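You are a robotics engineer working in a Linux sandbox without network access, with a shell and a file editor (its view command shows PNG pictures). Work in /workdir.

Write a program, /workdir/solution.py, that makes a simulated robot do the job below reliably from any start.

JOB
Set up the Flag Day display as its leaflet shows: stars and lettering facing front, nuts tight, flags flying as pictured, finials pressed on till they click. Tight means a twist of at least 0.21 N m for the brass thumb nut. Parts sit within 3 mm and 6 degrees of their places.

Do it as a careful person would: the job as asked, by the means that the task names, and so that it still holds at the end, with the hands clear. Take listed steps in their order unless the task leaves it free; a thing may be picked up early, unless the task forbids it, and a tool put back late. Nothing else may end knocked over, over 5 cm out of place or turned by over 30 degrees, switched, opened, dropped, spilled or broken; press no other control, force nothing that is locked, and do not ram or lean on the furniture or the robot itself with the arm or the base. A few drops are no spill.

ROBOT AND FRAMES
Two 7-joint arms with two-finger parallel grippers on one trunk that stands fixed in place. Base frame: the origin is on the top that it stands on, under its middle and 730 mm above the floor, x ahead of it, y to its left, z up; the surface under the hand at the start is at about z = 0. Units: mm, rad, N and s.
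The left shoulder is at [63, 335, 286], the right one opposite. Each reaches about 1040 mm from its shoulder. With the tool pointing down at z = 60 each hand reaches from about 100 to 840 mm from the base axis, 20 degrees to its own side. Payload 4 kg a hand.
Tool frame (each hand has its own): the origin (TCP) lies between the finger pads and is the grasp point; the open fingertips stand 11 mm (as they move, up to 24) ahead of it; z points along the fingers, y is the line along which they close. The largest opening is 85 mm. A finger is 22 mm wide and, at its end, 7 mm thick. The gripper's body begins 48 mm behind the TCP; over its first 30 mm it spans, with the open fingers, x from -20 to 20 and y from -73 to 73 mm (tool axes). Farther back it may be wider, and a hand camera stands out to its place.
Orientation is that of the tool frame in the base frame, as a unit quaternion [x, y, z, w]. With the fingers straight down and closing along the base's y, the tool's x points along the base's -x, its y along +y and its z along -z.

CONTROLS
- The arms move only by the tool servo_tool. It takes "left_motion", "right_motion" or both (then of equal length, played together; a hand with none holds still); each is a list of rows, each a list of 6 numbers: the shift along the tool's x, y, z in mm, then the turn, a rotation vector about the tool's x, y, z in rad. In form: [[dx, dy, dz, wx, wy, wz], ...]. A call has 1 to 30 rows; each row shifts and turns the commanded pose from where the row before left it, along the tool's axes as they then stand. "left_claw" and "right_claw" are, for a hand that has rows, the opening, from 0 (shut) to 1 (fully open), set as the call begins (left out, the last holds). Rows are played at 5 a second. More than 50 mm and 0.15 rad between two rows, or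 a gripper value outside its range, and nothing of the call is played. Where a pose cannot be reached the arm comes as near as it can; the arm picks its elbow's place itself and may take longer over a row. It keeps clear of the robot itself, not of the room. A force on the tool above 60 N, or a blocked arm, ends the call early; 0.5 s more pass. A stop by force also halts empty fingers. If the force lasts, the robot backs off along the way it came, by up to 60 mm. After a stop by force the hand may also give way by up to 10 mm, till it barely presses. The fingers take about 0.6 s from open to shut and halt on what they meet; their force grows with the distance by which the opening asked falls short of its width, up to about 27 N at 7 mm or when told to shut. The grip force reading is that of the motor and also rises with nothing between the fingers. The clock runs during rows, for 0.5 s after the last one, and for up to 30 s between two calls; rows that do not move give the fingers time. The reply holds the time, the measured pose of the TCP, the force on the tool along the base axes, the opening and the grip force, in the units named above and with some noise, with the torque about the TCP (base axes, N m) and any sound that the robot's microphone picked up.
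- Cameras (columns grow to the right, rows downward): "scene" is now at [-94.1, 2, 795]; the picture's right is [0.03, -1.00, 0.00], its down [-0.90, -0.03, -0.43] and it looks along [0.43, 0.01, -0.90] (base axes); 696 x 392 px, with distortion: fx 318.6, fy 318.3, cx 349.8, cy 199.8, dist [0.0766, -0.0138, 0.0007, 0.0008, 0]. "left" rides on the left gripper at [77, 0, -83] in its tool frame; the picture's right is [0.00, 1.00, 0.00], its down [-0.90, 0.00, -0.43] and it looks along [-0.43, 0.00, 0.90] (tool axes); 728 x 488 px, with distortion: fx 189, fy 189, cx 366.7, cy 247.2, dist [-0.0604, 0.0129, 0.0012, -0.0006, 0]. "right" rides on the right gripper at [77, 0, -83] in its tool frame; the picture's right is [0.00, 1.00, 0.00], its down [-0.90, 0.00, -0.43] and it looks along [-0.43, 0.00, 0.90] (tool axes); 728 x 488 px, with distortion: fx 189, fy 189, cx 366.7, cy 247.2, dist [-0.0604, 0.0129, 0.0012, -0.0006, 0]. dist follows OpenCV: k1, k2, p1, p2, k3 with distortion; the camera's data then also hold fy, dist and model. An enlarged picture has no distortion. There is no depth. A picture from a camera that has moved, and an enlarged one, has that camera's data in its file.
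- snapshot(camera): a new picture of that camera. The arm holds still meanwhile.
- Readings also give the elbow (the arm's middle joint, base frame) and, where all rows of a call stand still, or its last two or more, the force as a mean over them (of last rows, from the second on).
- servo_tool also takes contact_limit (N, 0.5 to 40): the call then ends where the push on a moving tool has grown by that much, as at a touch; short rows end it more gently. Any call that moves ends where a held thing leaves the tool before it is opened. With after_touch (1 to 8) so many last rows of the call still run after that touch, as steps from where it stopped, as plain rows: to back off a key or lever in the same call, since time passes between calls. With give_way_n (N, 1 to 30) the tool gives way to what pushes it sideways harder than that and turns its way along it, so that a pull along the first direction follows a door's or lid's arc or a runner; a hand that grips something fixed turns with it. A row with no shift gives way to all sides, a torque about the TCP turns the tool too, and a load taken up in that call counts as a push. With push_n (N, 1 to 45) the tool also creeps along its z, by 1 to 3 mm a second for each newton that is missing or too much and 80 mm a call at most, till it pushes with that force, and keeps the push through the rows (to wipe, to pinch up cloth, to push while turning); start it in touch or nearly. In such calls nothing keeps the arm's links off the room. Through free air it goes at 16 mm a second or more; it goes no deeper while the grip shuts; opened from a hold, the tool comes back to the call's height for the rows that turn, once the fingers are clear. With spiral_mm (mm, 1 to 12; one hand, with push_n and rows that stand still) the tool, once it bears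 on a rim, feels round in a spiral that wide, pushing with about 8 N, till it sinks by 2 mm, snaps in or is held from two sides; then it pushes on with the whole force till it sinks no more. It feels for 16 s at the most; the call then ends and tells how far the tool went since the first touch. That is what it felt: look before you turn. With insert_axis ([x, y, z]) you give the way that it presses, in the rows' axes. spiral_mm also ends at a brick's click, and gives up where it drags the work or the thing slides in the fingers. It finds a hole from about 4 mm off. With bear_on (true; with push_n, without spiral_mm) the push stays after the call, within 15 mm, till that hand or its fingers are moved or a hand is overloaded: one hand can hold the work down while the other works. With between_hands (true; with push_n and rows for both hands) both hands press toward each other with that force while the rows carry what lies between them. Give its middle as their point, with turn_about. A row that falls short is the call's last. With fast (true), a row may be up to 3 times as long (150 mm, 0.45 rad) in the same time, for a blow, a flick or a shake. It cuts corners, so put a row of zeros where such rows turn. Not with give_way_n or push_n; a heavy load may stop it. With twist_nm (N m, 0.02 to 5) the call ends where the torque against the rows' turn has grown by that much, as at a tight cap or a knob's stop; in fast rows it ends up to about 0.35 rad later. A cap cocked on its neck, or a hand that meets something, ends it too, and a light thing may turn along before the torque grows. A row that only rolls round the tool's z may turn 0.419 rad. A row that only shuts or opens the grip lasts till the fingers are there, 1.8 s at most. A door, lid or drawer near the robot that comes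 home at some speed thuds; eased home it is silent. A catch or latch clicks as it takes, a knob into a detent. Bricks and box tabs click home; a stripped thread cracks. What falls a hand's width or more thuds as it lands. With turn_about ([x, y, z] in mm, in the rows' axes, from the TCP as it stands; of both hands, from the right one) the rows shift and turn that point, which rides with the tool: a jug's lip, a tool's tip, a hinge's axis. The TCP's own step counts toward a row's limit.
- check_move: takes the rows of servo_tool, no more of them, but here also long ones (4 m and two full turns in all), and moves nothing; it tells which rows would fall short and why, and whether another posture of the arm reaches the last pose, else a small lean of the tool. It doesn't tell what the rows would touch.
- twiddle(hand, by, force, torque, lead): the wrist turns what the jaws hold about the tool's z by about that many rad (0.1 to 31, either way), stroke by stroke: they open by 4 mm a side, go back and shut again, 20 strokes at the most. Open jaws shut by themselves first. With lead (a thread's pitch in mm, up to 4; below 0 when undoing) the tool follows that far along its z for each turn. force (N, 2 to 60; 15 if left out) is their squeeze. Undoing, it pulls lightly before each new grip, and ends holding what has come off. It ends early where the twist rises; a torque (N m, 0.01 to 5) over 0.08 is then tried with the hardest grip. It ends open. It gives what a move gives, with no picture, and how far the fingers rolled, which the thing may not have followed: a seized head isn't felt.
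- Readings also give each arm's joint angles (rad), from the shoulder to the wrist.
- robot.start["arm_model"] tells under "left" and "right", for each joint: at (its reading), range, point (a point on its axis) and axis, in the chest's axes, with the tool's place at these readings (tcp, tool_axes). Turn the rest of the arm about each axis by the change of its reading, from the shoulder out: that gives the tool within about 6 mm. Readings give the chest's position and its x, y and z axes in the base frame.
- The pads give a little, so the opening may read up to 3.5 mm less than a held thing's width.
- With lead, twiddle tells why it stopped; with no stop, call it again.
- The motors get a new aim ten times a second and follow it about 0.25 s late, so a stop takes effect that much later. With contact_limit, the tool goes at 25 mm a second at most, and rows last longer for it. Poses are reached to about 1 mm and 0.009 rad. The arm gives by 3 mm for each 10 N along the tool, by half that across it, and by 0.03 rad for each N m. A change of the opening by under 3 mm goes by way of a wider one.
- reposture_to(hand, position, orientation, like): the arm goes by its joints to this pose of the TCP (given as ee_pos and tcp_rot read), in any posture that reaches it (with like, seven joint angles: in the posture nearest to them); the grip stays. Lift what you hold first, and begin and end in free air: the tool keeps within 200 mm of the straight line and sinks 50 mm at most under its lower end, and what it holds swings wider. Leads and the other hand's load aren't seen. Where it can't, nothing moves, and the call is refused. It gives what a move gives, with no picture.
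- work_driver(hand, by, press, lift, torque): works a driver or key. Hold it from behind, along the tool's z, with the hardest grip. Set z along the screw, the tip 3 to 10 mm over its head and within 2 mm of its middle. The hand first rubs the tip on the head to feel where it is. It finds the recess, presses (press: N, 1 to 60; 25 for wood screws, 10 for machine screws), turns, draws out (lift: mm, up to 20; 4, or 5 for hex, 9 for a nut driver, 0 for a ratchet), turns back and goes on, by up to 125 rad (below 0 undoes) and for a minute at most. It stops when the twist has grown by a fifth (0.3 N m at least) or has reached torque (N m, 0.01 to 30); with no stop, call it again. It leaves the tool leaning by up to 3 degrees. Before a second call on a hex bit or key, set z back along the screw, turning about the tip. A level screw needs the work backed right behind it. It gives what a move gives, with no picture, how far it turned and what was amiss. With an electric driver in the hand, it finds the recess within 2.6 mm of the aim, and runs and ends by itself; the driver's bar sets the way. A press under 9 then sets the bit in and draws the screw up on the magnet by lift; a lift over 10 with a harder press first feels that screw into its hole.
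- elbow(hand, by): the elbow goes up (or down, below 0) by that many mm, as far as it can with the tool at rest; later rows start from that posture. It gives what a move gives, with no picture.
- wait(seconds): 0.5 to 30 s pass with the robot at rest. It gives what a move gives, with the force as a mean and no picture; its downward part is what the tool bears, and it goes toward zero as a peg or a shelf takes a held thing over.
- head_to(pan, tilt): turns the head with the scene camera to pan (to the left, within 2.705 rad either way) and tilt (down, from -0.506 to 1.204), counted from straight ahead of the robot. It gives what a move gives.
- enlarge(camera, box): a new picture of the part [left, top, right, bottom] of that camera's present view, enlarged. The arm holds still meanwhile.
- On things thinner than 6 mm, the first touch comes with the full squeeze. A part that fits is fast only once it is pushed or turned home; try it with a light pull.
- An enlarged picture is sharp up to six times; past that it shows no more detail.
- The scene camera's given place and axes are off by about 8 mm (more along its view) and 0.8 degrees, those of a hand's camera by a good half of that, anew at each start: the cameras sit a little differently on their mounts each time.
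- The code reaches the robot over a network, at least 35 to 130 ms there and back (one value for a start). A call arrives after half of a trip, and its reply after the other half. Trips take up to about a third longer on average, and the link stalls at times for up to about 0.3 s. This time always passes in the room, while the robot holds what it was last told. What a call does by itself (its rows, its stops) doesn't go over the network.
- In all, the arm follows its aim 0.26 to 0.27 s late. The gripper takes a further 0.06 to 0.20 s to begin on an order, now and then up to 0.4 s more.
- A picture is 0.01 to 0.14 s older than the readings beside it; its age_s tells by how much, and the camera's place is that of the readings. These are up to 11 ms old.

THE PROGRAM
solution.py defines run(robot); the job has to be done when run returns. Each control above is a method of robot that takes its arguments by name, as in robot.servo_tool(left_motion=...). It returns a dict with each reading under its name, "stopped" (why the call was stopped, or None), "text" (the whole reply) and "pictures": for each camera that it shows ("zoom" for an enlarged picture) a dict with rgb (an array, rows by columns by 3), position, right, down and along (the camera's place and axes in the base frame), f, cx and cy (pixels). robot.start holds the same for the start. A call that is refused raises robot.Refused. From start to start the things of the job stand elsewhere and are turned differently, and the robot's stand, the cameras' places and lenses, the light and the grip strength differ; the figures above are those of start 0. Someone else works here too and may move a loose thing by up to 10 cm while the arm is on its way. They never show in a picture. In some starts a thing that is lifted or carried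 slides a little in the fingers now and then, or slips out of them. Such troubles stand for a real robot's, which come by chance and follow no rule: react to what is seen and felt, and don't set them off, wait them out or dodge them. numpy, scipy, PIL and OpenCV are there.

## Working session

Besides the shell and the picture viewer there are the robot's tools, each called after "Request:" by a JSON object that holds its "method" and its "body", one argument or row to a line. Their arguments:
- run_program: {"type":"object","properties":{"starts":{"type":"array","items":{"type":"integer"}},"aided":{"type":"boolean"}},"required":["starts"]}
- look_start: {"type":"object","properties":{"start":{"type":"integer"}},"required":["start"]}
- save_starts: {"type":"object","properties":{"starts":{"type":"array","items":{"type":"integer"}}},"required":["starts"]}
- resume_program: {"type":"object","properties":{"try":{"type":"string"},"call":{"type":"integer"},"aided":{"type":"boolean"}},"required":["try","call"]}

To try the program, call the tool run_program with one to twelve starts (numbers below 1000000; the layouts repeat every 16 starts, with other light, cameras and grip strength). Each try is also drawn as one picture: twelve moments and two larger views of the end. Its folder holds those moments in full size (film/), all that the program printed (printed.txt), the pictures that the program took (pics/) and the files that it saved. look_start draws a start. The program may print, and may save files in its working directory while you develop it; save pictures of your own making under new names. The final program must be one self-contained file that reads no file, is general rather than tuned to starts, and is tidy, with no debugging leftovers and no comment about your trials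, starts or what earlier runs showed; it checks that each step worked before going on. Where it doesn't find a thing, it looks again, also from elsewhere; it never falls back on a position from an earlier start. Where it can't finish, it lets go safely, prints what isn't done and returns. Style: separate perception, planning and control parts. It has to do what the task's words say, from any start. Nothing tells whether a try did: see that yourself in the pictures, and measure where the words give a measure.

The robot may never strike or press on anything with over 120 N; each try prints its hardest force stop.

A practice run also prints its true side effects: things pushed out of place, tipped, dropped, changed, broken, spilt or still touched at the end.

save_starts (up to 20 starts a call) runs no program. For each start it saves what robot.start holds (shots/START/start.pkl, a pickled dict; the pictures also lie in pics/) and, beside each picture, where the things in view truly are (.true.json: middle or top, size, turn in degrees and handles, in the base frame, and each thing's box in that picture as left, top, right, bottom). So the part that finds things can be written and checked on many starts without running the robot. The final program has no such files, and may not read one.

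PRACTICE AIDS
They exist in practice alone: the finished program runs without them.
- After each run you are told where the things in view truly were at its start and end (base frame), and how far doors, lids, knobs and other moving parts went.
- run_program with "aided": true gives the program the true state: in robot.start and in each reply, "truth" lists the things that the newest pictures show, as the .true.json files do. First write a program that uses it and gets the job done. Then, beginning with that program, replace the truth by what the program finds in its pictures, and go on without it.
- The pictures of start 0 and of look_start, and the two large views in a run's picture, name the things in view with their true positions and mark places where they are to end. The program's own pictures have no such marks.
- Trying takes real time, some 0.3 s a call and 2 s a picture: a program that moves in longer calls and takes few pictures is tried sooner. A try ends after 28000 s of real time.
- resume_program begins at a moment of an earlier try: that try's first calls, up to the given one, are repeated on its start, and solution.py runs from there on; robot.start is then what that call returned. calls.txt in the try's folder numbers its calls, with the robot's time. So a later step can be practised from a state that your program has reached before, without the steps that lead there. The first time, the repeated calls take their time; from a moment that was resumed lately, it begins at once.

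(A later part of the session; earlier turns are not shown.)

```bash
cd /workdir; cat src/b_perception.py | sed -n 1,330p
```

```text
# ======================================================================================
# Perception
# ======================================================================================

def ramp(value, off, on):
    return np.clip((value - off) / (on - off), 0, 1)


# Colour classes, from the logarithms of red/green, blue/green and brightness relative to the table's wood.
COLOURS = {
    "gold": lambda r, b, light: ramp(b + np.minimum(r, 0) - np.clip(light, 0, 0.2), -0.33, -0.55) * ramp(np.abs(r - 0.15), 0.55, 0.35),
    "red": lambda r, b, light: ramp(r, 0.35, 0.65),
    "blue": lambda r, b, light: ramp(b, 0.4, 0.6) * ramp(r, 0.2, 0.05) * ramp(light, 0.1, -0.2),
    "iron": lambda r, b, light: ramp(b, 0.05, 0.18) * ramp(b, 0.6, 0.45) * ramp(np.abs(r + 0.15), 0.35, 0.2)
    * ramp(light, -0.2, -0.45),
    "white": lambda r, b, light: ramp(b - r, 0.06, 0.2) * ramp(b, 0.5, 0.38) * ramp(light, -0.7, -0.45)
    * ramp(r, -0.45, -0.3),
}


class View:
    """A picture as a pinhole camera sees it, with that camera's pose."""

    def __init__(self, picture, pose):
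        self.rgb, self.pose = np.ascontiguousarray(picture["rgb"]), pose
        self.f, self.centre = picture["f"], np.array([picture["cx"], picture["cy"]])
        if "dist" in picture:
            lens = np.array([[self.f, 0, picture["cx"]], [0, picture["fy"], picture["cy"]], [0, 0, 1]])
            flat = np.array([[self.f, 0, picture["cx"]], [0, self.f, picture["cy"]], [0, 0, 1]])
            self.rgb = cv2.undistort(self.rgb, lens, np.asarray(picture["dist"], float), None, flat)
        self.size = np.array(self.rgb.shape[1::-1])
        self.smooth = cv2.GaussianBlur(self.rgb.astype(np.float32), (0, 0), 0.8)
        self.wood = None        # the table's colour in this camera
        self.tool = None        # the tool's pose, for a hand camera
        self.screens = []       # boxes that hide what lies behind them
        self._classes = {}

    @property
    def eye(self):
        return self.pose[:3, 3]

    def pinhole(self, local):
        return local[..., :2] / np.maximum(local[..., 2:], 1.0) * self.f + self.centre

    def project(self, points):
        return self.pinhole(carry(inverse(self.pose), points))

    def depth(self, points):
        return carry(inverse(self.pose), points)[..., 2]

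    def ground(self, pixel, z):
        """The point at height z that the pixel shows."""
        ray = self.pose[:3, :3] @ np.append((np.asarray(pixel) - self.centre) / self.f, 1.0)
        return self.eye + ray * (z - self.eye[2]) / min(ray[2], -1e-3)

    def within(self, pixels, border=3):
        return ((pixels >= border) & (pixels < self.size - 1 - border)).all(axis=-1)

    def shows(self, points):
        shown = self.within(self.project(points)) & (self.depth(points) > 10)
        for box in self.screens:
            shown &= ~box.hides(self.eye, points)
        return shown

    def tints(self):
        logs = np.log((self.smooth + 3) / (self.wood + 3)).astype(np.float32)
        return logs[..., 0] - logs[..., 1], logs[..., 2] - logs[..., 1], logs[..., 1]

    def likeness(self, colour):
        if colour not in self._classes:
            self._classes[colour] = COLOURS[colour](*self.tints()).astype(np.float32)
        return self._classes[colour]

    def evidence(self, colour):
        """+1 where a pixel has the colour, -1 where it has not, 0 where the view is blocked."""
        signed = 2 * self.likeness(colour) - 1
        for box in self.screens:
            if self.depth(box.corners()).min() > 5:
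                paint(signed, [self.project(box.corners())], 0.0)
        return signed


def sample(image, pixels):
    pixels = np.asarray(pixels, np.float32)
    grid = pixels.reshape(-1, pixels.shape[-2], 2)
    values = cv2.remap(image, grid, None, cv2.INTER_LINEAR, borderMode=cv2.BORDER_CONSTANT)
    return values.reshape(pixels.shape[:-1] + image.shape[2:])


def paint(image, pixel_sets, value):
    for pixels in pixel_sets:
        hull = cv2.convexHull(np.clip(pixels * 8, -3e5, 3e5).round().astype(np.int32))
        cv2.fillConvexPoly(image, hull, value, shift=3)
    return image


def wood_colour(view):
    """The table's colour: the median of the wood-like pixels in front of the robot."""
    points = np.array(list(product(range(120, 560, 8), range(-350, 350, 8), [0])), float)
    colours = sample(view.smooth, view.project(points[view.shows(points)])) + 1
    red, blue = np.log(colours[:, 0] / colours[:, 1]), np.log(colours[:, 2] / colours[:, 1])
    warmth = np.where((colours[:, 1] > 45) & (red < 0.6), red - blue, 0.0)
    typical = np.percentile(warmth, 75)
    return np.median(colours[np.abs(warmth - typical) < 0.08], axis=0)


# ---- Fitting a shape's edges to pictures ----

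def walk(corners, pixels, spacing):
    """Points and directions along a closed polygon, about that many pixels apart."""
    lengths = np.minimum(np.linalg.norm(np.roll(pixels, -1, axis=0) - pixels, axis=1), 1500.0)
    ends = np.cumsum(lengths)
    marks = np.linspace(0, ends[-1], max(20, int(ends[-1] / spacing)), endpoint=False) + 0.01 * ends[-1]
    marks %= ends[-1] + 1e-9
    side = np.minimum(np.searchsorted(ends, marks), len(ends) - 1)
    steps = (np.roll(corners, -1, axis=0) - corners)[side]
    share = 1 - (ends[side] - marks) / (lengths[side] + 1e-9)
    return corners[side] + steps * np.clip(share, 0, 1)[:, None], unit(steps)


OUTLINE, HOLE, CREASE = range(3)
STRONG = 12     # a step in colour that counts as an edge whatever the colours are


def visible_edges(shape, local, view):
    """Points on the shape's edges in its own frame, their outward directions in the picture, and their kinds.
    local is the shape's pose in the camera's frame."""
    def pixels_of(points):
        return view.pinhole(carry(local, points))

    def dots(loop, kind):
        points, along = walk(loop, pixels_of(loop), 5.0)
        tangent = unit(pixels_of(points + 0.05 * along) - pixels_of(points))
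        winding = np.sign(cv2.contourArea(pixels_of(loop).astype(np.float32), oriented=True))
        normals = winding * np.c_[tangent[:, 1], -tangent[:, 0]]
        keep = (kind == HOLE) | ((sample(cover, pixels_of(points) + 2.5 * normals) < 60) == (kind == OUTLINE))
        return points[keep], normals[keep], np.full(keep.sum(), kind)

    def facing(rim):
        return unit(np.cross(rim[1] - rim[0], rim[2] - rim[1])) @ unit(inverse(local)[:3, 3] - rim[0])

    loops = [piece[cv2.convexHull(pixels_of(piece).astype(np.float32), returnPoints=False).ravel()] for piece in shape.pieces]
    cover = paint(np.zeros(view.size[::-1], np.uint8), [pixels_of(loop) for loop in loops], 255)
    found = [dots(loop, OUTLINE) for loop in loops] + [dots(rim, HOLE) for rim in shape.holes if facing(rim) > 0.6]
    found += [dots(rim, CREASE) for rim in shape.creases if facing(rim) > 0.2]
    points, normals, kinds = (np.concatenate(column) for column in zip(*found))
    shown = view.shows(carry(view.pose @ local, points))
    return points[shown], normals[shown], kinds[shown]


def find_edges(view, colour, pixels, normals, kinds, reach, fringe):
    """For each pixel, how far along its normal the picture's edge lies, and whether there is one.
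    Colours are judged fringe pixels to either side of the edge, since shiny things mirror their background near it."""
    offsets, kinds = np.arange(-reach - 3, reach + 3.01, 0.5), kinds[:, None]
    line = pixels[:, None] + offsets[None, :, None] * normals[:, None]
    across = np.c_[-normals[:, 1], normals[:, 0]][:, None]
    profile = sum(sample(view.smooth, line + k * across) for k in (-1.2, 0, 1.2)) / 3
    inside, outside = (sample(view.likeness(colour), line[:, 6:-6] + k * normals[:, None]) for k in (-fringe, fringe))
    change = profile[:, 4:] - profile[:, :-4]
    slope = np.where(kinds == HOLE, np.maximum(change.sum(axis=2), 0) / np.sqrt(3), np.linalg.norm(change, axis=2))
    middle = slope[:, 4:-4]
    peak = (middle >= slope[:, 3:-5]) & (middle >= slope[:, 5:-3]) & (middle > 4)
    fitting = np.choose(kinds, [(0.1 + inside) * (1.15 - outside), 1 / (1 + profile[:, :-12].mean(axis=2) / 15), 0.5 + inside])
    score = peak * np.sqrt(middle) * fitting * np.exp(-0.5 * (offsets[6:-6] / (0.8 * reach)) ** 2)
    rows, best = np.arange(len(pixels)), score.argmax(axis=1)
    before, at, after = (slope[rows, best + 4 + k] for k in (-2, 0, 2))
    fine = np.clip(0.5 * (before - after) / np.minimum(before - 2 * at + after, -1e-6), -0.5, 0.5)
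    sure = (kinds != OUTLINE) | (inside > 0.2) | (middle > STRONG)
    return offsets[6:-6][best] + fine, (sure & (score > 0))[rows, best]


def swung(pose, axes, turns):
    """The pose, turned in several ways about the x and y of the axes."""
    moves = np.tile(np.eye(4), (len(turns), 1, 1))
    moves[:, :3, :3] = Rotation.from_rotvec(np.c_[turns, np.zeros(len(turns))]).as_matrix()
    return axes @ moves @ inverse(axes) @ pose


def edge_scores(shape, view, guess, poses):
    """For each of these poses near the guess, how well the shape's edges lie on those of the picture, from 0 to 1."""
    points, normals, _ = visible_edges(shape, inverse(view.pose) @ guess, view)
    if len(points) < 8:
        return np.zeros(len(poses))
    pixels = view.project(carry_each(poses, points))
    across = normals * max(1.0, 0.25 * view.f / np.median(view.depth(carry(guess, points))))
    along = across[:, ::-1] * (-1, 1)
    steps, slants = (np.linalg.norm(sample(view.smooth, pixels + way) - sample(view.smooth, pixels - way), axis=2) for way in (across, along))
    strength = np.maximum(steps - slants, 0) * view.within(pixels, 6)
    weights = 1 / (3 + (normals @ normals.T > 0.85).sum(axis=1))      # a long straight edge tells no more than a short one
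    return strength / (strength + 8) @ weights / weights.sum()


def disc(radius, pitch):
    spots = np.array(list(product(np.arange(-radius, radius + 1e-6, pitch), repeat=2)))
    return spots[np.linalg.norm(spots, axis=1) <= radius]


@dataclass(eq=False)
class Fit:
    values: np.ndarray          # the fitted parameters
    spread: np.ndarray          # their standard errors
    count: int = 0              # the number of points on the visible outline that the pictures confirm
    total: int = 0              # the number of all its points
    weakest: float = 0.0        # the confirmed share of its least confirmed side
    pose: np.ndarray = None

    @property
    def support(self):
        return self.count / max(self.total, 1)

    @property
    def score(self):
        return 2 * self.count - self.total

    def holds(self, support=0.6, weakest=0.0):
        return self.support >= support and self.weakest >= weakest and self.count >= 15


def weakest_side(normals, confirmed):
    """The least share of confirmed points among the four sides of an outline."""
    angles = np.arctan2(normals[:, 1], normals[:, 0])
    sides = np.round((angles - np.angle(np.exp(4j * angles).sum()) / 4) / (np.pi / 2)).astype(int) % 4
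    return min((confirmed[sides == side].mean() for side in range(4) if np.sum(sides == side) >= 3), default=0.0)


@dataclass(eq=False)
class Edges:
    """A shape's visible edge points and where one picture shows them."""
    view: View
    points: np.ndarray
    normals: np.ndarray
    kinds: np.ndarray
    seen_at: np.ndarray
    found: np.ndarray
    tolerance: np.ndarray

    def misses(self, local):
        return ((self.view.pinhole(carry(local, self.points)) - self.seen_at) * self.normals).sum(axis=1)


def match_edges(shape, local, view, reach):
    points, normals, kinds = visible_edges(shape, local, view)
    if not len(points):
        return None
    placed = carry(local, points)
    pixels, per_mm = view.pinhole(placed), view.f / np.median(placed[:, 2])
    span = int(np.clip(max(reach, 0.7) * per_mm, 3, 70))
    offset, found = find_edges(view, shape.colour, pixels, normals, kinds, span, max(3.0, 0.9 * per_mm))
    return Edges(view, points, normals, kinds, pixels + offset[:, None] * normals, found, np.full(len(points), span / 6))


def align(shape, views, local_pose, sigma, reach):
    """Finds the parameters for which the shape's edges meet those of the pictures.
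    local_pose(values, view) is the shape's pose in the camera's frame; sigma is each parameter's prior spread, and
    reach is how many mm the edges may be off at first."""
    def gather(name):
        return np.concatenate([getattr(edges, name) for edges in matches])

    def misses(trial):
        return np.concatenate([edges.misses(local_pose(trial, edges.view)) for edges in matches])

    sigma = np.asarray(sigma, float)
    free, values = np.flatnonzero(sigma), np.zeros(len(sigma))
    for share in (1.0, 1.0, 0.5, 0.25, 0.0, 0.0, 0.0):
        matches = [edges for view in views if (edges := match_edges(shape, local_pose(values, view), view, share * reach))]
        if not matches or gather("found").sum() < 8:
            return Fit(values, sigma)
        found, tolerance, on_outline = gather("found"), gather("tolerance"), gather("kinds") == OUTLINE
        errors = misses(values)
        slopes = [(misses(values + 1e-4 * sigma * np.eye(len(sigma))[k]) - errors) / 1e-4 for k in free]
        slopes, swell = np.transpose(slopes + [0.5 * on_outline]), 0.0      # blur makes a whole outline swell or shrink
        for loosen in (4, 2, 1, 1, 1):
            weights = found / (1 + (errors / (loosen * tolerance)) ** 2) / (2 * tolerance) ** 2
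            normal = slopes.T @ (slopes * weights[:, None]) + np.eye(len(free) + 1)
            step = -np.linalg.solve(normal, slopes.T @ (weights * errors) + np.append(values[free] / sigma[free], swell))
            values[free] += step[:-1] * sigma[free]
            errors, swell = errors + slopes @ step, swell + step[-1]
    spread = sigma.copy()
    spread[free] *= np.sqrt(np.diag(np.linalg.inv(normal)))[:-1]
    confirmed = (found & (np.abs(errors) < 3 * tolerance))[on_outline]
    return Fit(values, spread, int(confirmed.sum()), len(confirmed), weakest_side(gather("normals")[on_outline], confirmed))


def fit_pose(shape, views, guess, axes, sigma, reach):
    """Refines a pose by shifts along and turns about the given axes."""
    rest = inverse(axes) @ guess
    fit = align(shape, views, lambda values, view: inverse(view.pose) @ axes @ nudge(values) @ rest, sigma, reach)
    fit.pose = axes @ nudge(fit.values) @ rest
    return fit


def fit_on_table(shape, views, guess, reach):
    spin = 0.3 if shape.period or guess[2, 2] < 0.9 else 0.0
    return fit_pose(shape, views, guess, frame(guess[:3, 3]), (30, 30, 0, 0, 0, spin), reach)


def grip_axes(view, part, pads):
    """Axes at the middle of the pads: y along the closing line, z along the part's."""
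    return from_axes(pads, (np.cross(view.tool[:3, 1], part[:3, 2]), view.tool[:3, 1], part[:3, 2]))


def fit_held(shape, view, guess, pads, slide, pivot, reach=6):
    """A part between the fingers, which may have slid along its own z and pivoted about the pads by about that much."""
    sigma = (2, 0.7, slide, 0.01, pivot, 0.2 if shape is NUT else 0.005)
    return fit_pose(shape, [view], guess, grip_axes(view, guess, pads), sigma, reach)


def colour_breaks(view, poses):
    """For a staff in each of these poses, the greatest step in colour along the middle of its lower end (if that shows)."""
    near_rim = STAFF_RADIUS * unit(carry(inverse(poses[0]), view.eye) * (1, 1, 0)) + 1.5 * Z
    ends = carry_each(poses, near_rim[None])
    rays = unit(ends - view.eye)
    line = ends + np.arange(1.0, 16, 0.5)[:, None] * unit(np.cross(rays, np.cross(poses[:, None, :3, 2], rays)))
    shown = view.shows(line.reshape(-1, 3)).reshape(len(poses), -1)
    steps = np.linalg.norm(np.diff(sample(view.smooth, view.project(line)), axis=1), axis=2)
    return np.where(shown[:, 5], (steps[:, :-4] * np.logical_and.accumulate(shown, axis=1)[:, 5:]).max(axis=1), np.inf)


def locate_held_staff(shape, view, guess, pads, swing=35.0):
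    """A staff between the fingers, by its lower end, which may have swung that far and must not be mistaken for the rim
    of a hole behind it."""
    axes, length = frame(pads, view.tool[:3, :3]), np.linalg.norm(guess[:3, 3] - pads)
    asides, swings = np.arange(-2.4, 2.5, 0.4), np.arange(-swing, swing, 0.35)
    poses = swung(guess, axes, np.array(list(product(asides, swings))) / length).reshape(len(asides), -1, 4, 4)
    tolls = 0.3 * ramp(colour_breaks(view, poses[len(asides) // 2]), 5, 20) + 0.1 * np.tanh(np.abs(swings) / 12)
    scores = edge_scores(shape, view, guess, poses.reshape(-1, 4, 4)) - np.tile(tolls, len(asides))
    start = poses.reshape(-1, 4, 4)[scores.argmax()] if view.shows(guess[None, :3, 3])[0] else guess
    return fit_held(shape, view, start, pads, 0.1, 0.01, 0)
```

```bash
cd /workdir; cat src/b_perception.py | sed -n 330,600p
```

```text
    return fit_held(shape, view, start, pads, 0.1, 0.01, 0)


def locate_held_plaque(view, guess, pads):
    """The plaque between the fingers. It is seen edge-on, so only its two ends tell how it has slid and pivoted."""
    axes = grip_axes(view, guess, pads)
    centred = fit_pose(PLAQUE, [view], guess, axes, (0, 0.7, 0, 0.01, 0, 0.005), 2).pose
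    moves = np.array(list(product(np.arange(-14, 14, 0.4), np.arange(-0.3, 0.3, 0.008))))
    poses = swung(centred, axes, np.outer(moves[:, 1], (0, 1)))
    poses[:, :3, 3] += np.outer(moves[:, 0], axes[:3, 2])
    tolls = 0.12 * np.tanh(np.linalg.norm(moves / (12, 0.15), axis=1))
    start = poses[(edge_scores(PLAQUE, view, centred, poses) - tolls).argmax()]
    return fit_pose(PLAQUE, [view], start, axes, (0.5, 0.3, 0.5, 0.005, 0.01, 0.003), 0)


def locate_held(shape, view, guess, pads, slide):
    """A part between the fingers, which may have moved far from the guess, or not at all."""
    def merit(fit):
        return fit.support + 0.2 * fit.weakest + 0.002 * fit.count - 0.2 * angle_between(guess, fit.pose)

    if shape is PLAQUE:
        return locate_held_plaque(view, guess, pads)
    axes, extent = frame(pads, view.tool[:3, :3]), np.linalg.norm(carry(guess, shape.points) - pads, axis=1).max()
    firm, fit = fit_held(shape, view, guess, pads, 0.1, 0.02), fit_held(shape, view, guess, pads, slide, 0.06)
    if not (firm.holds(0.75) or fit.holds(0.75)):
        pivots = np.arange(0, 0.9, min(10 / extent, 0.25))
        moves = [nudge((x, 0, z, 0, pivot, 0)) for pivot in {*pivots, *-pivots} for x, z in product((0, -8, 8), (0, 8))]
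        fit = max((fit_held(shape, view, axes @ move @ inverse(axes) @ guess, pads, slide, 0.06) for move in moves), key=merit)
    near = abs((inverse(guess) @ fit.pose)[2, 3]) < 1.8 and guess[:3, 2] @ fit.pose[:3, 2] > np.cos(0.06)
    return firm if firm.support > fit.support - (0.1 if near or shape is FINIAL else 0.03) else fit


def locate_seated(shape, view, seat):
    """A part that should be in its seat, but may stand higher or askew."""
    spin = 0.2 * (shape is NUT)
    home = fit_pose(shape, [view], seat, seat, (0.6, 0.6, 0.5, 0.01, 0.01, spin), 1.5)
    fit = fit_pose(shape, [view], seat, seat, (0.6, 0.6, 5, 0.02, 0.08 if shape is PLAQUE else 0.02, spin), 6)
    return home if home.holds(fit.support - 0.03, fit.weakest - 0.2) else fit


def fit_mount(views, mount, foot):
    """The camera's true place on the hand and the foot's pose, from pictures of the foot taken from several sides."""
    def local_pose(values, view):
        return inverse(view.tool @ mount @ nudge(values[6:])) @ foot @ nudge(values)

    fit = align(FOOT, views, local_pose, (30, 30, 0, 0, 0, 0.2, 10, 10, 10, 0.03, 0.03, 0.03), 14)
    fit.pose = foot @ nudge(fit.values)
    return fit, mount @ nudge(fit.values[6:])


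# ---- Finding things whose place is not known ----

def match_outline(view, signed, shape, pose):
    """Slides the shape's outline over the evidence near that pose.
    Returns the best pose, how many pixels it explains, and how well it is filled and set off from its surroundings."""
    centre = shape.points.mean(axis=0)
    for _ in range(2):
        outlines = [view.project(carry(pose, piece)) for piece in shape.pieces]
        low, high = np.vstack(outlines).min(axis=0), np.vstack(outlines).max(axis=0)
        zoom, rim, slack = 72 / (high - low).max(), 6, 34
        size = np.ceil((high - low) * zoom).astype(int) + 2 * rim + 1
        body = paint(np.zeros(size[::-1], np.float32), [(points - low) * zoom + rim for points in outlines], 1.0)
        halo = cv2.dilate(body, np.ones((2 * rim + 1,) * 2)) - cv2.dilate(body, np.ones((5, 5)))
        warp = np.c_[zoom * np.eye(2), rim + slack - zoom * low]
        patch = cv2.warpAffine(signed, warp, tuple(int(n) for n in size + 2 * slack))
        filled, around = (cv2.matchTemplate(patch, kernel / max(kernel.sum(), 1), cv2.TM_CCORR) for kernel in (body, halo))
        row, column = np.unravel_index((filled - 0.5 * around).argmax(), filled.shape)
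        middle = carry(pose, centre)
        moved = view.ground(view.project(middle) + (np.array([column, row]) - slack) / zoom, middle[2])
        pose = shift(*(moved - middle)) @ pose
    return pose, filled[row, column] * body.sum() / zoom ** 2, filled[row, column], -around[row, column]


def find_on_table(view, shapes, allowed=lambda point: True):
    """All things of these shapes, which share a colour, that the view shows lying on the table: (shape, fit) pairs."""
    signed, found = view.evidence(shapes[0].colour), []
    if shapes[0].colour == "white":
        signed = cv2.morphologyEx(signed, cv2.MORPH_CLOSE, np.ones((5, 5)))
    for _ in range(2):
        count, labels, stats, centres = cv2.connectedComponentsWithStats((signed > 0.2).astype(np.uint8))
        known = len(found)
        for blob in sorted(range(1, count), key=lambda k: -stats[k, cv2.CC_STAT_AREA])[:25]:
            trials = []
            for shape in shapes:
                trials += [(shape, *match_outline(view, signed, shape, pose))
                           for pose in guesses_for(view, shape, centres[blob], stats[blob, cv2.CC_STAT_AREA], allowed)]
            trials = [trial for trial in trials if trial[3] > 0.25 and trial[4] > 0.25]
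            for shape, pose, *_ in sorted(trials, key=lambda trial: -trial[2] * (1 + trial[4]))[:2]:
                fit = fit_on_table(shape, [view], pose, 8 if shape.period else 3)
                if fit.holds(0.5):
                    found.append((shape, fit))
                    paint(signed, [view.project(carry(fit.pose, 1.1 * piece)) for piece in shape.pieces], -0.3)
                    break
        if len(found) == known:
            break
    return found


def guesses_for(view, shape, pixel, area, allowed):
    """Poses of the shape that would give a blob of about that area at that pixel."""
    points = shape.points
    for rest in shape.rests:
        middle = carry(rest, points.mean(axis=0))
        spot = view.ground(pixel, middle[2])
        if area < 12 or not allowed(spot):
            continue
        period = shape.period if rest[2, 2] > 0.9 else 2 * np.pi
        for yaw in np.arange(0, period + 1e-3 * (period == 0), 12 * DEG):
            pose = on_table(spot[0], spot[1], yaw) @ shift(-middle[0], -middle[1]) @ rest
            if view.depth(carry(pose, points)).min() > 20:
                full = cv2.contourArea(cv2.convexHull(view.project(carry(pose, points)).astype(np.float32)))
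                if 0.3 < area / max(full, 1) < 3:
                    yield pose


def vote(views, colour, inside, outside, xs, ys):
    """For each shift (x, y) of two point sets, how well the first has the colour and the second has not."""
    grid = np.stack(np.meshgrid(xs, ys, [0.0], indexing="ij"), axis=-1)[:, :, 0]
    score = np.zeros(grid.shape[:2])
    for view in views:
        signed = view.evidence(colour)
        for points, sign in ((inside, 1), (outside, -1)):
            for point in points:
                score += sign * sample(signed, view.project(grid + point)) / len(points)
    return score / (2 * len(views))


def find_leaflets(view):
    """The poses of the leaflets that lean at the back of the table."""
    lean, found = turn(-LEAFLET_LEAN * X), []
    along, up = np.linspace(-0.95, 0.95, 10) * LEAFLET_HALF, np.linspace(10, 90, 5)
    inside, outside = ([(x, 0, gap) for x in along] + [(side * (LEAFLET_HALF - gap), 0, z) for side in (-1, 1) for z in up]
                       for gap in (6, -9))
    xs, ys, yaws = np.arange(300, 760, 5.0), np.arange(-600, 1100, 8.0), np.arange(-114, -65, 3) * DEG
    scores = np.array([vote([view], "white", carry(turn(yaw * Z) @ lean, inside), carry(turn(yaw * Z) @ lean, outside), xs, ys)
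                       for yaw in yaws])
    while scores.max() > 0.45:
        k, i, j = np.unravel_index(scores.argmax(), scores.shape)
        found.append(on_table(xs[i], ys[j], yaws[k]))
        scores[:, :, np.abs(ys - ys[j]) < 2 * LEAFLET_HALF] = 0
    return found


def find_table_edge(views, ys):
    """The y, among those given, at which the wood gives way to the wall on its right; None if that does not show."""
    xs, counts = np.arange(0, 640, 6.0), 0
    sides = [np.array(list(product(xs, ys + aside, [0.0]))) for aside in (-14, -5, 5, 14)]
    for view in views:
        shown = np.all([view.shows(points) for points in sides], axis=0).reshape(len(xs), -1)
        far, wall, wood, near = (sample(view.tints()[1], view.project(points.reshape(len(xs), -1, 3))) for points in sides)
        step = np.minimum(far, wall + 0.04) - np.maximum(near, wood - 0.04)
        counts += (shown & (step > 0.07) & (np.abs(near) < 0.15)).sum(axis=0)
    return ys[counts.argmax()] if counts.max() > 50 else None


def staff_votes(views, colour, xs, ys):
    """For each spot (x, y), how much it looks as if a staff of that colour stood there in the rack."""
    heights = np.linspace(RACK_TOP + 5, RACK_FLOOR + STAFF_LENGTH[colour] - 5, 14)
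    bare = heights[heights < RACK_FLOOR + STAFF_LENGTH[colour] - BANNER_DROP - BANNER_HEIGHT]
    votes = 0
    for view in views:
        beside = 11 * unit(np.cross(Z, (xs.mean(), ys.mean(), 0) - view.eye))
        flanks = [z * Z + side * beside for z in bare for side in (-1, 1)]
        votes = votes + vote([view], colour, [z * Z for z in heights], flanks, xs, ys) / len(views)
    return votes.astype(np.float32)


def find_rack(views, xs, ys):
    """The pose of the rack, found by the staffs that stand in it."""
    maps = {colour: staff_votes(views, colour, xs, ys) for colour in STAFF_LENGTH}
    cells = np.stack(np.meshgrid(np.arange(len(ys)), np.arange(len(xs))), axis=-1)
    best, rack = -1.0, None
    for yaw in np.arange(-150, -30, 0.5) * DEG:
        offsets = [carry(turn(yaw * Z), (0, -k * RACK_PITCH, 0))[1::-1] / (xs[1] - xs[0]) for k in range(len(RACK_ORDER))]
        total = sum(np.maximum(sample(maps[colour], cells + offset), 0) for colour, offset in zip(RACK_ORDER, offsets))
        i, j = np.unravel_index(total.argmax(), total.shape)
        if total[i, j] > best:
            best, rack = total[i, j], on_table(xs[i], ys[j], yaw)
    return rack


def filled_slots(views, rack):
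    """The numbers of the rack's slots in which a flag stands."""
    spots, near = carry(rack, np.outer(np.arange(len(RACK_ORDER)), -RACK_PITCH * Y)), np.arange(-3.0, 3.1)
    return [k for k, (x, y, _) in enumerate(spots) if staff_votes(views, RACK_ORDER[k], x + near, y + near).max() > 0.3]


def fit_staff(shape, view, guess, pivot, lean):
    """A staff that stands in a hole, by its top. It may have swayed about that height, and leans by lean besides."""
    length, sways = STAFF_LENGTH[shape.colour], disc(10, 0.3)
    poses = swung(guess, guess @ shift(z=pivot), sways / (length - pivot))
    start = poses[(edge_scores(shape, view, guess, poses) - 0.0015 * (sways ** 2).sum(axis=1)).argmax()]
    return fit_pose(shape, [view], start, start @ shift(z=length), (0.6, 0.6, 0, lean, lean, 0), 0)


def fit_mounted_staff(shape, view, guess):
    """A staff that should be home in its socket, where it can lean a little."""
    axes = guess @ shift(z=SOCKET_DEPTH / 2)
    fit = fit_pose(shape, [view], guess, axes, (0.4, 0.4, 3, 0.02, 0.02, 0), 6)
    return fit if abs(fit.values[2]) > 3 else fit_pose(shape, [view], guess, axes, (0.4, 0.4, 0, 0.02, 0.02, 0), 6)


def fit_crowned_staff(shape, view, guess):
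    """A mounted staff by the finial on it, which tells better how it leans. Returns the fits of both."""
    seat = finial_seat(shape.colour)
    finial = fit_pose(FINIAL, [view], guess @ seat, guess @ shift(z=SOCKET_DEPTH / 2), (0.3, 0.3, 0, 0.02, 0.02, 0), 7)
    axes = finial.pose @ shift(z=FINIAL_HEIGHT / 2)
    return fit_pose(shape, [view], finial.pose @ inverse(seat), axes, (0.1, 0.1, 0, 0.005, 0.005, 0), 2), finial


# ---- Which way round things are ----

def brightness_at(views, points):
    """The median brightness at the points, in the views that show them; None if none does."""
    values = [sample(view.smooth, view.project(points))[view.shows(points)].mean(axis=1) for view in views]
    values = np.concatenate(values)
    return np.median(values) if len(values) else None


def face_by_holes(shape, views, pose):
    """The pose or its half turn, whichever puts the shape's holes on dark spots; None if that is not clear."""
    spots = np.array([rim.mean(axis=0) for rim in shape.holes])
    spots = spots[np.abs(spots[:, 1]) > 5]
    options = [pose, pose @ turn(np.pi * Z)]
    light = [brightness_at(views, carry(option, spots)) for option in options]
    if None in light or min(light) > 0.65 * max(light):
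        return None
    return options[int(np.argmin(light))]


def face_by_lettering(views, pose):
    """The plaque's pose or its half turn, whichever has the lettering on the front; None if no face is in sight."""
    face = np.array(list(product(np.linspace(-45, 45, 60), [-3.0], np.linspace(24, 38, 12))))
    options = [pose, pose @ turn(np.pi * Z)]
    sights = [(-option[:3, 1] @ unit(view.eye - option[:3, 3]), k, view) for k, option in enumerate(options)
              for view in views if view.shows(carry(option, face)).mean() > 0.6]
    facing, k, view = max(sights, key=lambda sight: sight[0], default=(0, 0, None))
    if facing < 0.2:
        return None
    points = carry(options[k], face)
    light = sample(view.tints()[2], view.project(points))[view.shows(points)]
    inked = np.percentile(light, 85) - np.percentile(light, 10) > 0.15
    return options[k if inked else 1 - k]


def banner_stripes(shape):
    """Points on the middle lines of a banner's stripes beside and below its canton, and +1 for red, -1 for white."""
    top = STAFF_LENGTH[shape.colour] - BANNER_DROP
    share, stripe = (grid.ravel() for grid in np.meshgrid(np.linspace(0.04, 0.97, 24), np.arange(13)))
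    keep = (share > 0.45) | (stripe > 6)
    share, stripe = share[keep], stripe[keep]
    wave = 1.1 * np.sin(3 * np.pi * share + 0.35)
    points = np.c_[STAFF_RADIUS + share * BANNER_LENGTH, wave, top - (stripe + 0.5) * BANNER_HEIGHT / 13]
    return points, 1.0 - 2 * (stripe % 2)


def find_banner(shape, view, staff):
    """Turns the staff's pose about its axis till the banner's stripes meet those in the picture.
    Returns that pose and how well they agree, from 0 to 1."""
    points, sign = banner_stripes(shape)
    redness, slides = view.tints()[0], np.arange(-2.0, 2.1, 0.5)[:, None, None] * Z

    def agreement(pose):
        shown = view.shows(carry(pose, points))
        seen = sample(redness, view.project(carry(pose, points + slides))) * shown
        seen = (seen - seen.sum(axis=1, keepdims=True) / max(shown.sum(), 1)) * shown
        return (unit(seen) @ unit(sign - sign.mean())).max()

    poses = [staff @ turn(angle * Z) for angle in np.arange(-np.pi, np.pi, 0.5 * DEG)]
    return max(((pose, agreement(pose)) for pose in poses), key=lambda option: option[1])
```

```bash
cd /workdir/runs/039_start115; sed -n "/plan left blue flag/,/STOPPED/p" log.txt | grep -v enlar | cut -c1-230 | awk 'NR<=46 || (NR>150)' | head -120
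```

```text
* plan left blue flag right 0.23 <-4.65 0.00 164.91 | 180.00 -11.00 -0.00>
253 servo {claw: 0.26} 2r0 r t564 p[80.2 -77.8 278.8] F[0.4 0.8 -0.2] w22.4 g0 
254 repos  r t573 p[257.8 -179.0 229.7] F[-0.4 -0.3 -0.5] w22.4 g0 dq0.15 
* pick left blue flag <259.01 -176.03 10.06 | 0.00 2.00 -105.50> fit[sup 0.92/0.86 n 76 v [0.03 0.04 0.  ] mr [-1.3 -3.5  0. ] sd [0.07 0.04 0.  ]] @o033
256 servo {lim: 6.0} 13r[-10.01 -0.21 54.09] r t576 p[259.6 -177.5 174.5] F[1.0 -0.1 -0.1] w22.4 g0 
257 servo {claw: 0.0} 3r0 r t578 p[259.7 -177.6 174.5] F[0.3 0.4 -0.1] w8.1 g33 
258 servo  5r[7.63 0.0 -39.27] r t579 p[260.2 -179.0 215.3] F[-0.6 0.7 -1.0] w8.1 g33 
259 servo  3r[4.39 -1.66 -30.01] r t582 p[261.0 -178.3 244.9] F[-0.3 0.3 0.2] w8.1 g33 
260 repos  r t586 p[386.1 93.4 524.4] F[0.4 0.5 0.3] w8.1 g33 dq0.05 
261 repos  r t592 p[241.6 126.2 291.4] F[0.0 -0.7 -0.3] w8.1 g33 dq0.04 
262 servo  2r[5.72 -0.39 29.44] r t593 p[241.1 124.8 261.6] F[-0.9 0.0 -0.5] w8.1 g33 
* staff <-18.70 -1.02 0.96 | -0.33 6.93 -0.08> fit[sup 0.68/0.42 n 45 v [ 0.78  0.17 -0.  ] mr [ 0.5 -3.  -0. ] sd [1.1  0.14 0.1 ]] @o034
* staff <-11.67 0.90 0.32 | 0.24 4.39 0.11> fit[sup 0.90/0.90 n 37 v [ 0.29 -0.29  0.  ] mr [ 3.8 -0.5  0. ] sd [1.15 0.25 0.1 ]] @o035
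* staff <-11.41 -0.63 0.30 | -0.22 4.60 -0.10> fit[sup 0.81/0.50 n 64 v [-0.79  0.38  0.  ] mr [-5.3 -3.9 -0. ] sd [0.89 0.1  0.1 ]] @o036
* in hand <-11.41 -0.63 0.30 | -0.22 4.60 -0.10> fit[sup 0.81/0.50 n 64 v [-0.79  0.38  0.  ] mr [-5.3 -3.9 -0. ] sd [0.89 0.1  0.1 ]] @o037
266 servo  2r[-1.8 -0.02 -0.03] r t595 p[240.8 123.2 262.4] F[0.8 -0.2 -0.3] w8.1 g33 
* staff <-0.33 -0.07 -0.01 | 0.02 0.38 -0.04> fit[sup 0.74/0.54 n 58 v [-0.65  0.12  0.  ] mr [-2.9 -1.9  0. ] sd [0.84 0.09 0.1 ]] @o038
* in hand <-0.33 -0.07 -0.01 | 0.02 0.38 -0.04> fit[sup 0.74/0.54 n 58 v [-0.65  0.12  0.  ] mr [-2.9 -1.9  0. ] sd [0.84 0.09 0.1 ]] @o039
* base [-0.09, -1.01, -0.05] fit[sup 1.00/1.00 n 150 v [0.14 0.99 0.  ] mr [ 0.   0.  -1.5] sd [0.08 0.06 0.  ]] @o040
# checkpoint 268
269 servo {lim: 4.0} 5r[-5.45 1.05 16.21] r t597 p[241.8 116.3 247.8] F[0.0 -1.0 -0.1] w8.1 g33 
270 servo {lim: 3.0} 19r[-3.17 0.04 11.06] r t600 p[241.8 115.3 243.8] F[0.0 0.6 -0.6] w8.1 g33  row 12 (right) TOUCH
* enter [0.0, 0.0] <0.05 -0.26 29.48 | 0.00 -0.27 0.05>
271 servo {lim: 3.0} 15r[-2.22 -0.7 7.65] r t602 p[241.3 115.8 243.5] F[-1.2 0.4 0.5] w8.1 g32  row 8 (right) TOUCH
* enter [-0.03, 0.73] <0.10 0.71 29.35 | 0.15 -0.10 0.11>
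272 servo  3r[4.95 -0.07 -17.3] r t603 p[241.3 122.2 258.7] F[0.4 0.4 -0.1] w8.1 g33 
* staff <0.45 0.10 -0.00 | 0.02 0.04 -0.04> fit[sup 0.83/0.50 n 64 v [-0.57 -0.05  0.  ] mr [-2.9 -0.8  0. ] sd [0.87 0.09 0.1 ]] @o041
* in hand <0.45 0.10 -0.00 | 0.02 0.04 -0.04> fit[sup 0.83/0.50 n 64 v [-0.57 -0.05  0.  ] mr [-2.9 -0.8  0. ] sd [0.87 0.09 0.1 ]] @o042
* base [-0.09, -0.95, -0.05] fit[sup 0.99/1.00 n 145 v [0.13 0.93 0.  ] mr [ 0.   0.  -1.4] sd [0.09 0.06 0.  ]] @o043
275 servo {lim: 4.0} 4r[-4.54 0.03 13.74] r t605 p[241.5 117.0 245.8] F[0.0 0.3 -0.9] w8.1 g33 
276 servo {lim: 3.0} 17r[-3.17 0.03 11.05] r t607 p[241.0 115.1 244.0] F[0.1 0.6 0.7] w8.1 g33  row 8 (right) TOUCH
* enter [0.0, 0.0] <-0.29 0.53 29.55 | 0.02 -0.07 0.00>
277 servo {lim: 3.0} 15r[-1.89 0.69 7.81] r t610 p[241.0 116.1 243.6] F[-0.1 0.6 0.8] w8.1 g33  row 9 (right) TOUCH
* enter [0.34, -0.66] <0.78 0.62 29.55 | 0.02 -0.07 0.00>
278 servo {lim: 3.0} 15r[-2.27 1.03 7.7] r t612 p[242.1 116.2 243.4] F[0.4 0.9 0.8] w8.1 g33  row 9 (right) TOUCH
* enter [-0.05, -1.0] <0.59 -0.48 29.40 | 0.01 0.09 0.00>
279 servo {lim: 3.0} 15r[-3.02 0.91 7.64] r t614 p[243.6 114.9 243.9] F[0.2 -0.3 0.7] w8.1 g33  row 7 (right) TOUCH
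* enter [-0.8, -0.98] <-0.21 -2.08 29.43 | 0.02 -0.07 0.00>
280 servo {lim: 3.0} 15r[-2.26 -0.31 7.59] r t616 p[243.5 114.6 244.0] F[-0.3 0.4 0.0] w8.1 g33  row 8 (right) TOUCH
* enter [-0.87, -0.65] <-0.53 -2.01 29.41 | 0.02 -0.07 0.00>
281 servo {lim: 3.0} 15r[-2.27 -0.58 7.58] r t618 p[242.2 114.6 243.8] F[0.4 0.6 0.7] w8.1 g33  row 9 (right) TOUCH
* enter [-0.89, -0.38] <-0.57 -0.71 29.20 | 0.02 -0.07 0.00>
282 servo {lim: 3.0} 15r[-2.66 -1.23 7.47] r t620 p[240.9 114.1 244.5] F[-0.3 0.9 0.4] w8.1 g34  row 7 (right) TOUCH
* enter [-1.29, 0.26] <-1.43 0.98 29.63 | 0.17 -0.06 0.06>
283 servo {lim: 3.0} 16r[-1.61 0.32 7.99] r t622 p[242.1 115.1 243.9] F[0.3 0.4 0.7] w8.1 g33  row 6 (right) TOUCH
* enter [-0.64, -0.03] <-0.62 -0.59 29.45 | 0.01 0.09 0.00>
343 servo  2r[15.0 -20.16 -13.06] r t728 p[222.9 134.8 271.7] F[0.0 0.6 -0.1] w8.1 g33 
344 repos  r t730 p[197.2 -9.1 347.8] F[-0.5 1.0 -0.3] w8.1 g33 dq0.08 
345 servo  2r[0.0 -0.0 30.0] r t731 p[196.6 -9.4 316.6] F[-0.2 -0.5 -0.2] w8.1 g33 
347 servo  3r[-0.5 -0.09 -59.6] r t732 p[193.3 -9.0 376.0] F[-0.1 -0.3 -0.8] w8.1 g32 
348 repos  r t741 p[223.8 93.1 376.4] F[0.0 -0.1 0.2] w8.1 g33 dq0.02 
349 servo  3r[0.01 -0.03 60.0] r t742 p[224.4 93.6 317.8] F[0.0 0.1 -0.3] w8.1 g32 
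* display <0.12 -0.32 0.00 | 0.00 0.00 -0.13> fit[sup 0.93/0.88 n 203 v [-0.32 -0.11  0.  ] mr [ 0.   0.  -2.4] sd [0.12 0.14 0.  ]] @o059
351 servo  4r[0.1 0.06 -60.8] r t744 p[223.5 94.5 378.7] F[-0.5 0.7 0.3] w8.1 g33 
352 repos  r t754 p[241.2 121.1 288.0] F[-0.4 -0.4 0.3] w8.1 g32 dq0.03 
353 servo  2r[1.24 -0.15 29.97] r t754 p[241.1 121.3 258.3] F[-0.8 0.6 -0.4] w8.1 g33 
* staff <11.96 0.17 0.73 | 0.00 -4.96 -0.03> fit[sup 0.84/0.33 n 73 v [ 0.42 -0.18  0.  ] mr [0.6 1.1 0. ] sd [0.82 0.1  0.1 ]] @o060
* in hand <11.96 0.17 0.73 | 0.00 -4.96 -0.03> fit[sup 0.84/0.33 n 73 v [ 0.42 -0.18  0.  ] mr [0.6 1.1 0. ] sd [0.82 0.1  0.1 ]] @o061
355 servo  3r[-1.13 -0.11 -30.4] r t756 p[242.7 120.1 289.6] F[0.3 -0.3 -0.4] w8.1 g32 
356 repos  r t758 p[241.7 123.0 287.3] F[-0.5 -0.8 0.2] w8.1 g33 dq0.03 
357 servo  2r[3.83 -0.13 29.75] r t758 p[242.0 122.1 258.7] F[0.3 0.1 1.0] w8.1 g33 
* staff <-8.62 -0.63 0.13 | -0.39 3.39 -0.02> fit[sup 0.73/0.50 n 49 v [ 0.15 -0.33 -0.  ] mr [ 3.6 -0.5  0.1] sd [0.94 0.16 0.1 ]] @o062
* in hand <-8.62 -0.63 0.13 | -0.39 3.39 -0.02> fit[sup 0.73/0.50 n 49 v [ 0.15 -0.33 -0.  ] mr [ 3.6 -0.5  0.1] sd [0.94 0.16 0.1 ]] @o063
359 servo  2r[-0.82 0.43 0.07] r t760 p[243.0 121.1 259.2] F[0.8 0.9 -0.1] w8.1 g33 
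* staff <0.43 0.02 0.00 | 0.02 -0.04 -0.00> fit[sup 0.78/0.50 n 54 v [-0.34  0.04 -0.  ] mr [-0.4 -1.8  0. ] sd [0.91 0.16 0.1 ]] @o064
* in hand <0.43 0.02 0.00 | 0.02 -0.04 -0.00> fit[sup 0.78/0.50 n 54 v [-0.34  0.04 -0.  ] mr [-0.4 -1.8  0. ] sd [0.91 0.16 0.1 ]] @o065
* base [-0.12, -0.97, -0.06] fit[sup 1.00/1.00 n 141 v [0.16 0.94 0.  ] mr [ 0.   0.  -1.9] sd [0.09 0.07 0.  ]] @o066
# checkpoint 361
362 servo {lim: 4.0} 5r[-5.71 1.26 16.07] r t762 p[243.0 115.1 240.9] F[0.5 0.6 0.0] w8.1 g32 
363 servo {lim: 3.0} 17r[-3.55 0.14 10.94] r t764 p[242.0 114.8 240.5] F[0.2 0.8 0.5] w8.1 g33  row 7 (right) TOUCH
* enter [0.0, 0.0] <0.44 -0.33 31.45 | -0.36 -0.11 0.26>
364 servo {lim: 3.0} 18r[-3.67 -0.24 9.3] r t766 p[242.4 113.9 240.8] F[-0.5 0.0 0.8] w8.1 g33  row 8 (right) TOUCH
* enter [-0.62, 0.36] <-0.25 -0.62 31.41 | -0.27 -0.19 -0.22>
365 servo  3r[5.56 -0.24 -17.12] r t767 p[242.1 120.8 257.3] F[0.2 0.1 -0.1] w8.1 g32 
* staff <-0.82 -0.08 -0.00 | 0.01 0.08 0.00> fit[sup 0.77/0.58 n 50 v [ 0.62  0.1  -0.  ] mr [-0.2  1.   0. ] sd [0.98 0.16 0.1 ]] @o067
* in hand <-0.82 -0.08 -0.00 | 0.01 0.08 0.00> fit[sup 0.77/0.58 n 50 v [ 0.62  0.1  -0.  ] mr [-0.2  1.   0. ] sd [0.98 0.16 0.1 ]] @o068
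* base [-0.01, -0.66, -0.01] fit[sup 1.00/1.00 n 140 v [0.04 0.63 0.  ] mr [ 0.   0.  -1.8] sd [0.09 0.07 0.  ]] @o069
368 servo {lim: 4.0} 5r[-3.38 0.15 14.65] r t769 p[242.5 115.8 242.5] F[0.3 -0.3 -0.7] w8.1 g32 
369 servo {lim: 3.0} 17r[-3.57 0.14 10.93] r t772 p[241.7 116.4 238.9] F[-1.2 0.9 0.3] w8.1 g33  row 11 (right) TOUCH
* enter [0.0, 0.0] <1.78 -0.06 29.11 | -0.26 -0.11 -0.23>
370 servo {lim: 3.0} 15r[-3.2 0.05 6.93] r t774 p[241.7 115.1 239.9] F[-0.7 -0.1 -0.3] w8.1 g33  row 6 (right) TOUCH
* enter [-0.89, 0.03] <0.19 0.24 29.55 | -0.11 -0.10 -0.17>
371 servo {lim: 3.0} 15r[-3.53 0.55 7.3] r t776 p[242.9 113.8 240.7] F[0.8 1.4 0.6] w8.1 g33  row 8 (right) TOUCH
* enter [-1.35, -0.45] <-1.20 -1.09 29.83 | -0.11 -0.10 -0.17>
372 servo {lim: 3.0} 16r[-2.21 -0.07 8.07] r t778 p[242.3 114.6 240.4] F[0.8 0.1 0.9] w8.1 g33  row 7 (right) TOUCH
* enter [-0.95, -0.28] <-0.41 -0.41 29.84 | -0.11 -0.10 -0.17>
373 servo {lim: 3.0} 16r[-2.92 -0.9 7.81] r t780 p[240.7 113.9 240.7] F[0.9 -0.3 0.3] w8.1 g33  row 8 (right) TOUCH
* enter [-1.31, 0.73] <-1.31 1.11 29.82 | -0.11 -0.10 -0.17>
374 servo {lim: 3.0} 16r[-1.34 1.4 8.3] r t782 p[242.5 115.1 239.8] F[-0.3 0.4 0.2] w8.1 g33  row 8 (right) TOUCH
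* enter [0.01, -0.56] <0.53 -0.63 29.48 | -0.12 -0.18 -0.35>
375 servo {lim: 3.0} 15r[-3.02 -1.31 7.37] r t784 p[240.7 114.5 239.8] F[-0.5 0.4 0.7] w8.1 g33  row 7 (right) TOUCH
* enter [-0.58, 0.85] <-0.42 1.18 29.21 | -0.11 -0.10 -0.17>
376 servo {lim: 3.0} 15r[-1.57 0.15 7.55] r t787 p[240.9 116.2 239.0] F[0.2 0.5 0.9] w8.1 g32  row 9 (right) TOUCH
* enter [0.27, 0.8] <1.47 1.15 29.11 | -0.11 -0.10 -0.17>
377 servo  3r[5.59 -0.23 -17.11] r t788 p[241.8 122.9 257.1] F[0.1 1.0 -0.1] w8.1 g33 
* staff <-1.77 0.08 -0.02 | -0.03 0.87 0.06> fit[sup 0.75/0.53 n 47 v [-0.44 -0.14 -0.  ] mr [ 3.  -3.2  0. ] sd [0.93 0.19 0.1 ]] @o070
* in hand <-1.77 0.08 -0.02 | -0.03 0.87 0.06> fit[sup 0.75/0.53 n 47 v [-0.44 -0.14 -0.  ] mr [ 3.  -3.2  0. ] sd [0.93 0.19 0.1 ]] @o071
* base [-0.4, -0.89, -0.18] fit[sup 1.00/1.00 n 138 v [0.47 0.85 0.  ] mr [ 0.  0. -2.] sd [0.09 0.07 0.  ]] @o072
380 servo {lim: 4.0} 4r[-5.79 1.38 13.17] r t790 p[241.7 115.6 243.0] F[0.2 0.6 0.5] w8.1 g33 
381 servo {lim: 3.0} 18r[-3.74 0.15 10.88] r t793 p[242.3 114.7 239.1] F[0.4 0.0 0.3] w8.1 g33  row 11 (right) TOUCH
* enter [0.0, 0.0] <0.58 0.45 28.89 | 0.05 0.14 -0.04>
382 servo {lim: 3.0} 15r[-2.87 0.52 6.83] r t795 p[242.9 113.4 239.6] F[0.2 1.2 1.0] w8.1 g33  row 8 (right) TOUCH
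* enter [-0.49, -0.43] <-0.07 -0.45 28.91 | -0.02 -0.11 -0.07>
383 servo {lim: 3.0} 15r[-2.82 -0.59 6.87] r t797 p[241.3 113.2 239.7] F[-0.2 -0.1 0.8] w8.1 g33  row 8 (right) TOUCH
* enter [-0.93, 0.26] <-0.42 1.05 28.89 | -0.05 -0.11 0.01>
384 servo {lim: 3.0} 15r[-2.62 0.65 6.86] r t799 p[242.7 113.3 239.4] F[-0.6 0.5 0.3] w8.1 g33  row 7 (right) TOUCH
* enter [-1.18, -0.31] <-0.10 -0.26 28.68 | -0.02 -0.11 -0.07>
385 servo {lim: 3.0} 14r[-2.94 0.6 6.75] r t802 p[242.6 112.9 239.8] F[-0.2 1.1 0.4] w8.1 g33  row 9 (right) TOUCH
* enter [-1.52, -0.25] <-0.63 -0.20 28.90 | -0.02 -0.11 -0.07>
386 servo {lim: 3.0} 15r[-1.1 1.13 7.52] r t804 p[243.9 113.1 239.2] F[-0.2 1.2 0.8] w8.1 g32  row 9 (right) TOUCH
* enter [0.42, -0.82] <0.80 -1.43 28.49 | -0.00 -0.43 -0.07>
387 servo {lim: 3.0} 14r[-2.02 -0.43 6.6] r t806 p[243.2 113.3 239.3] F[0.6 -0.3 -0.4] w8.1 g33  row 8 (right) TOUCH
* enter [0.65, -0.3] <0.44 -0.80 28.62 | -0.04 -0.28 0.01>
388 servo {lim: 3.0} 14r[-1.82 -0.65 6.85] r t809 p[242.3 113.4 238.7] F[0.5 0.5 1.3] w8.1 g32  row 11 (right) TOUCH
* enter [0.94, -0.03] <0.23 0.09 28.06 | -0.05 -0.11 0.01>
389 servo {lim: 3.0} 15r[-4.66 -0.13 5.36] r t811 p[242.1 111.8 239.8] F[-0.4 1.2 0.3] w8.1 g33  row 7 (right) TOUCH
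* enter [-1.73, 0.16] <-1.68 0.12 28.48 | -0.05 -0.11 0.01>
390 servo {lim: 3.0} 15r[0.41 0.3 7.5] r t814 p[242.7 113.3 237.2] F[-0.9 0.9 0.0] w8.1 g33  row 12 (right) TOUCH
* enter [1.1, -0.03] <1.18 -0.28 26.66 | -0.04 -0.28 0.01>
391 servo {lim: 3.0} 12r[-3.74 1.22 4.16] r t816 p[243.7 112.1 237.7] F[0.5 0.2 0.9] w8.1 g33  row 6 (right) TOUCH
```

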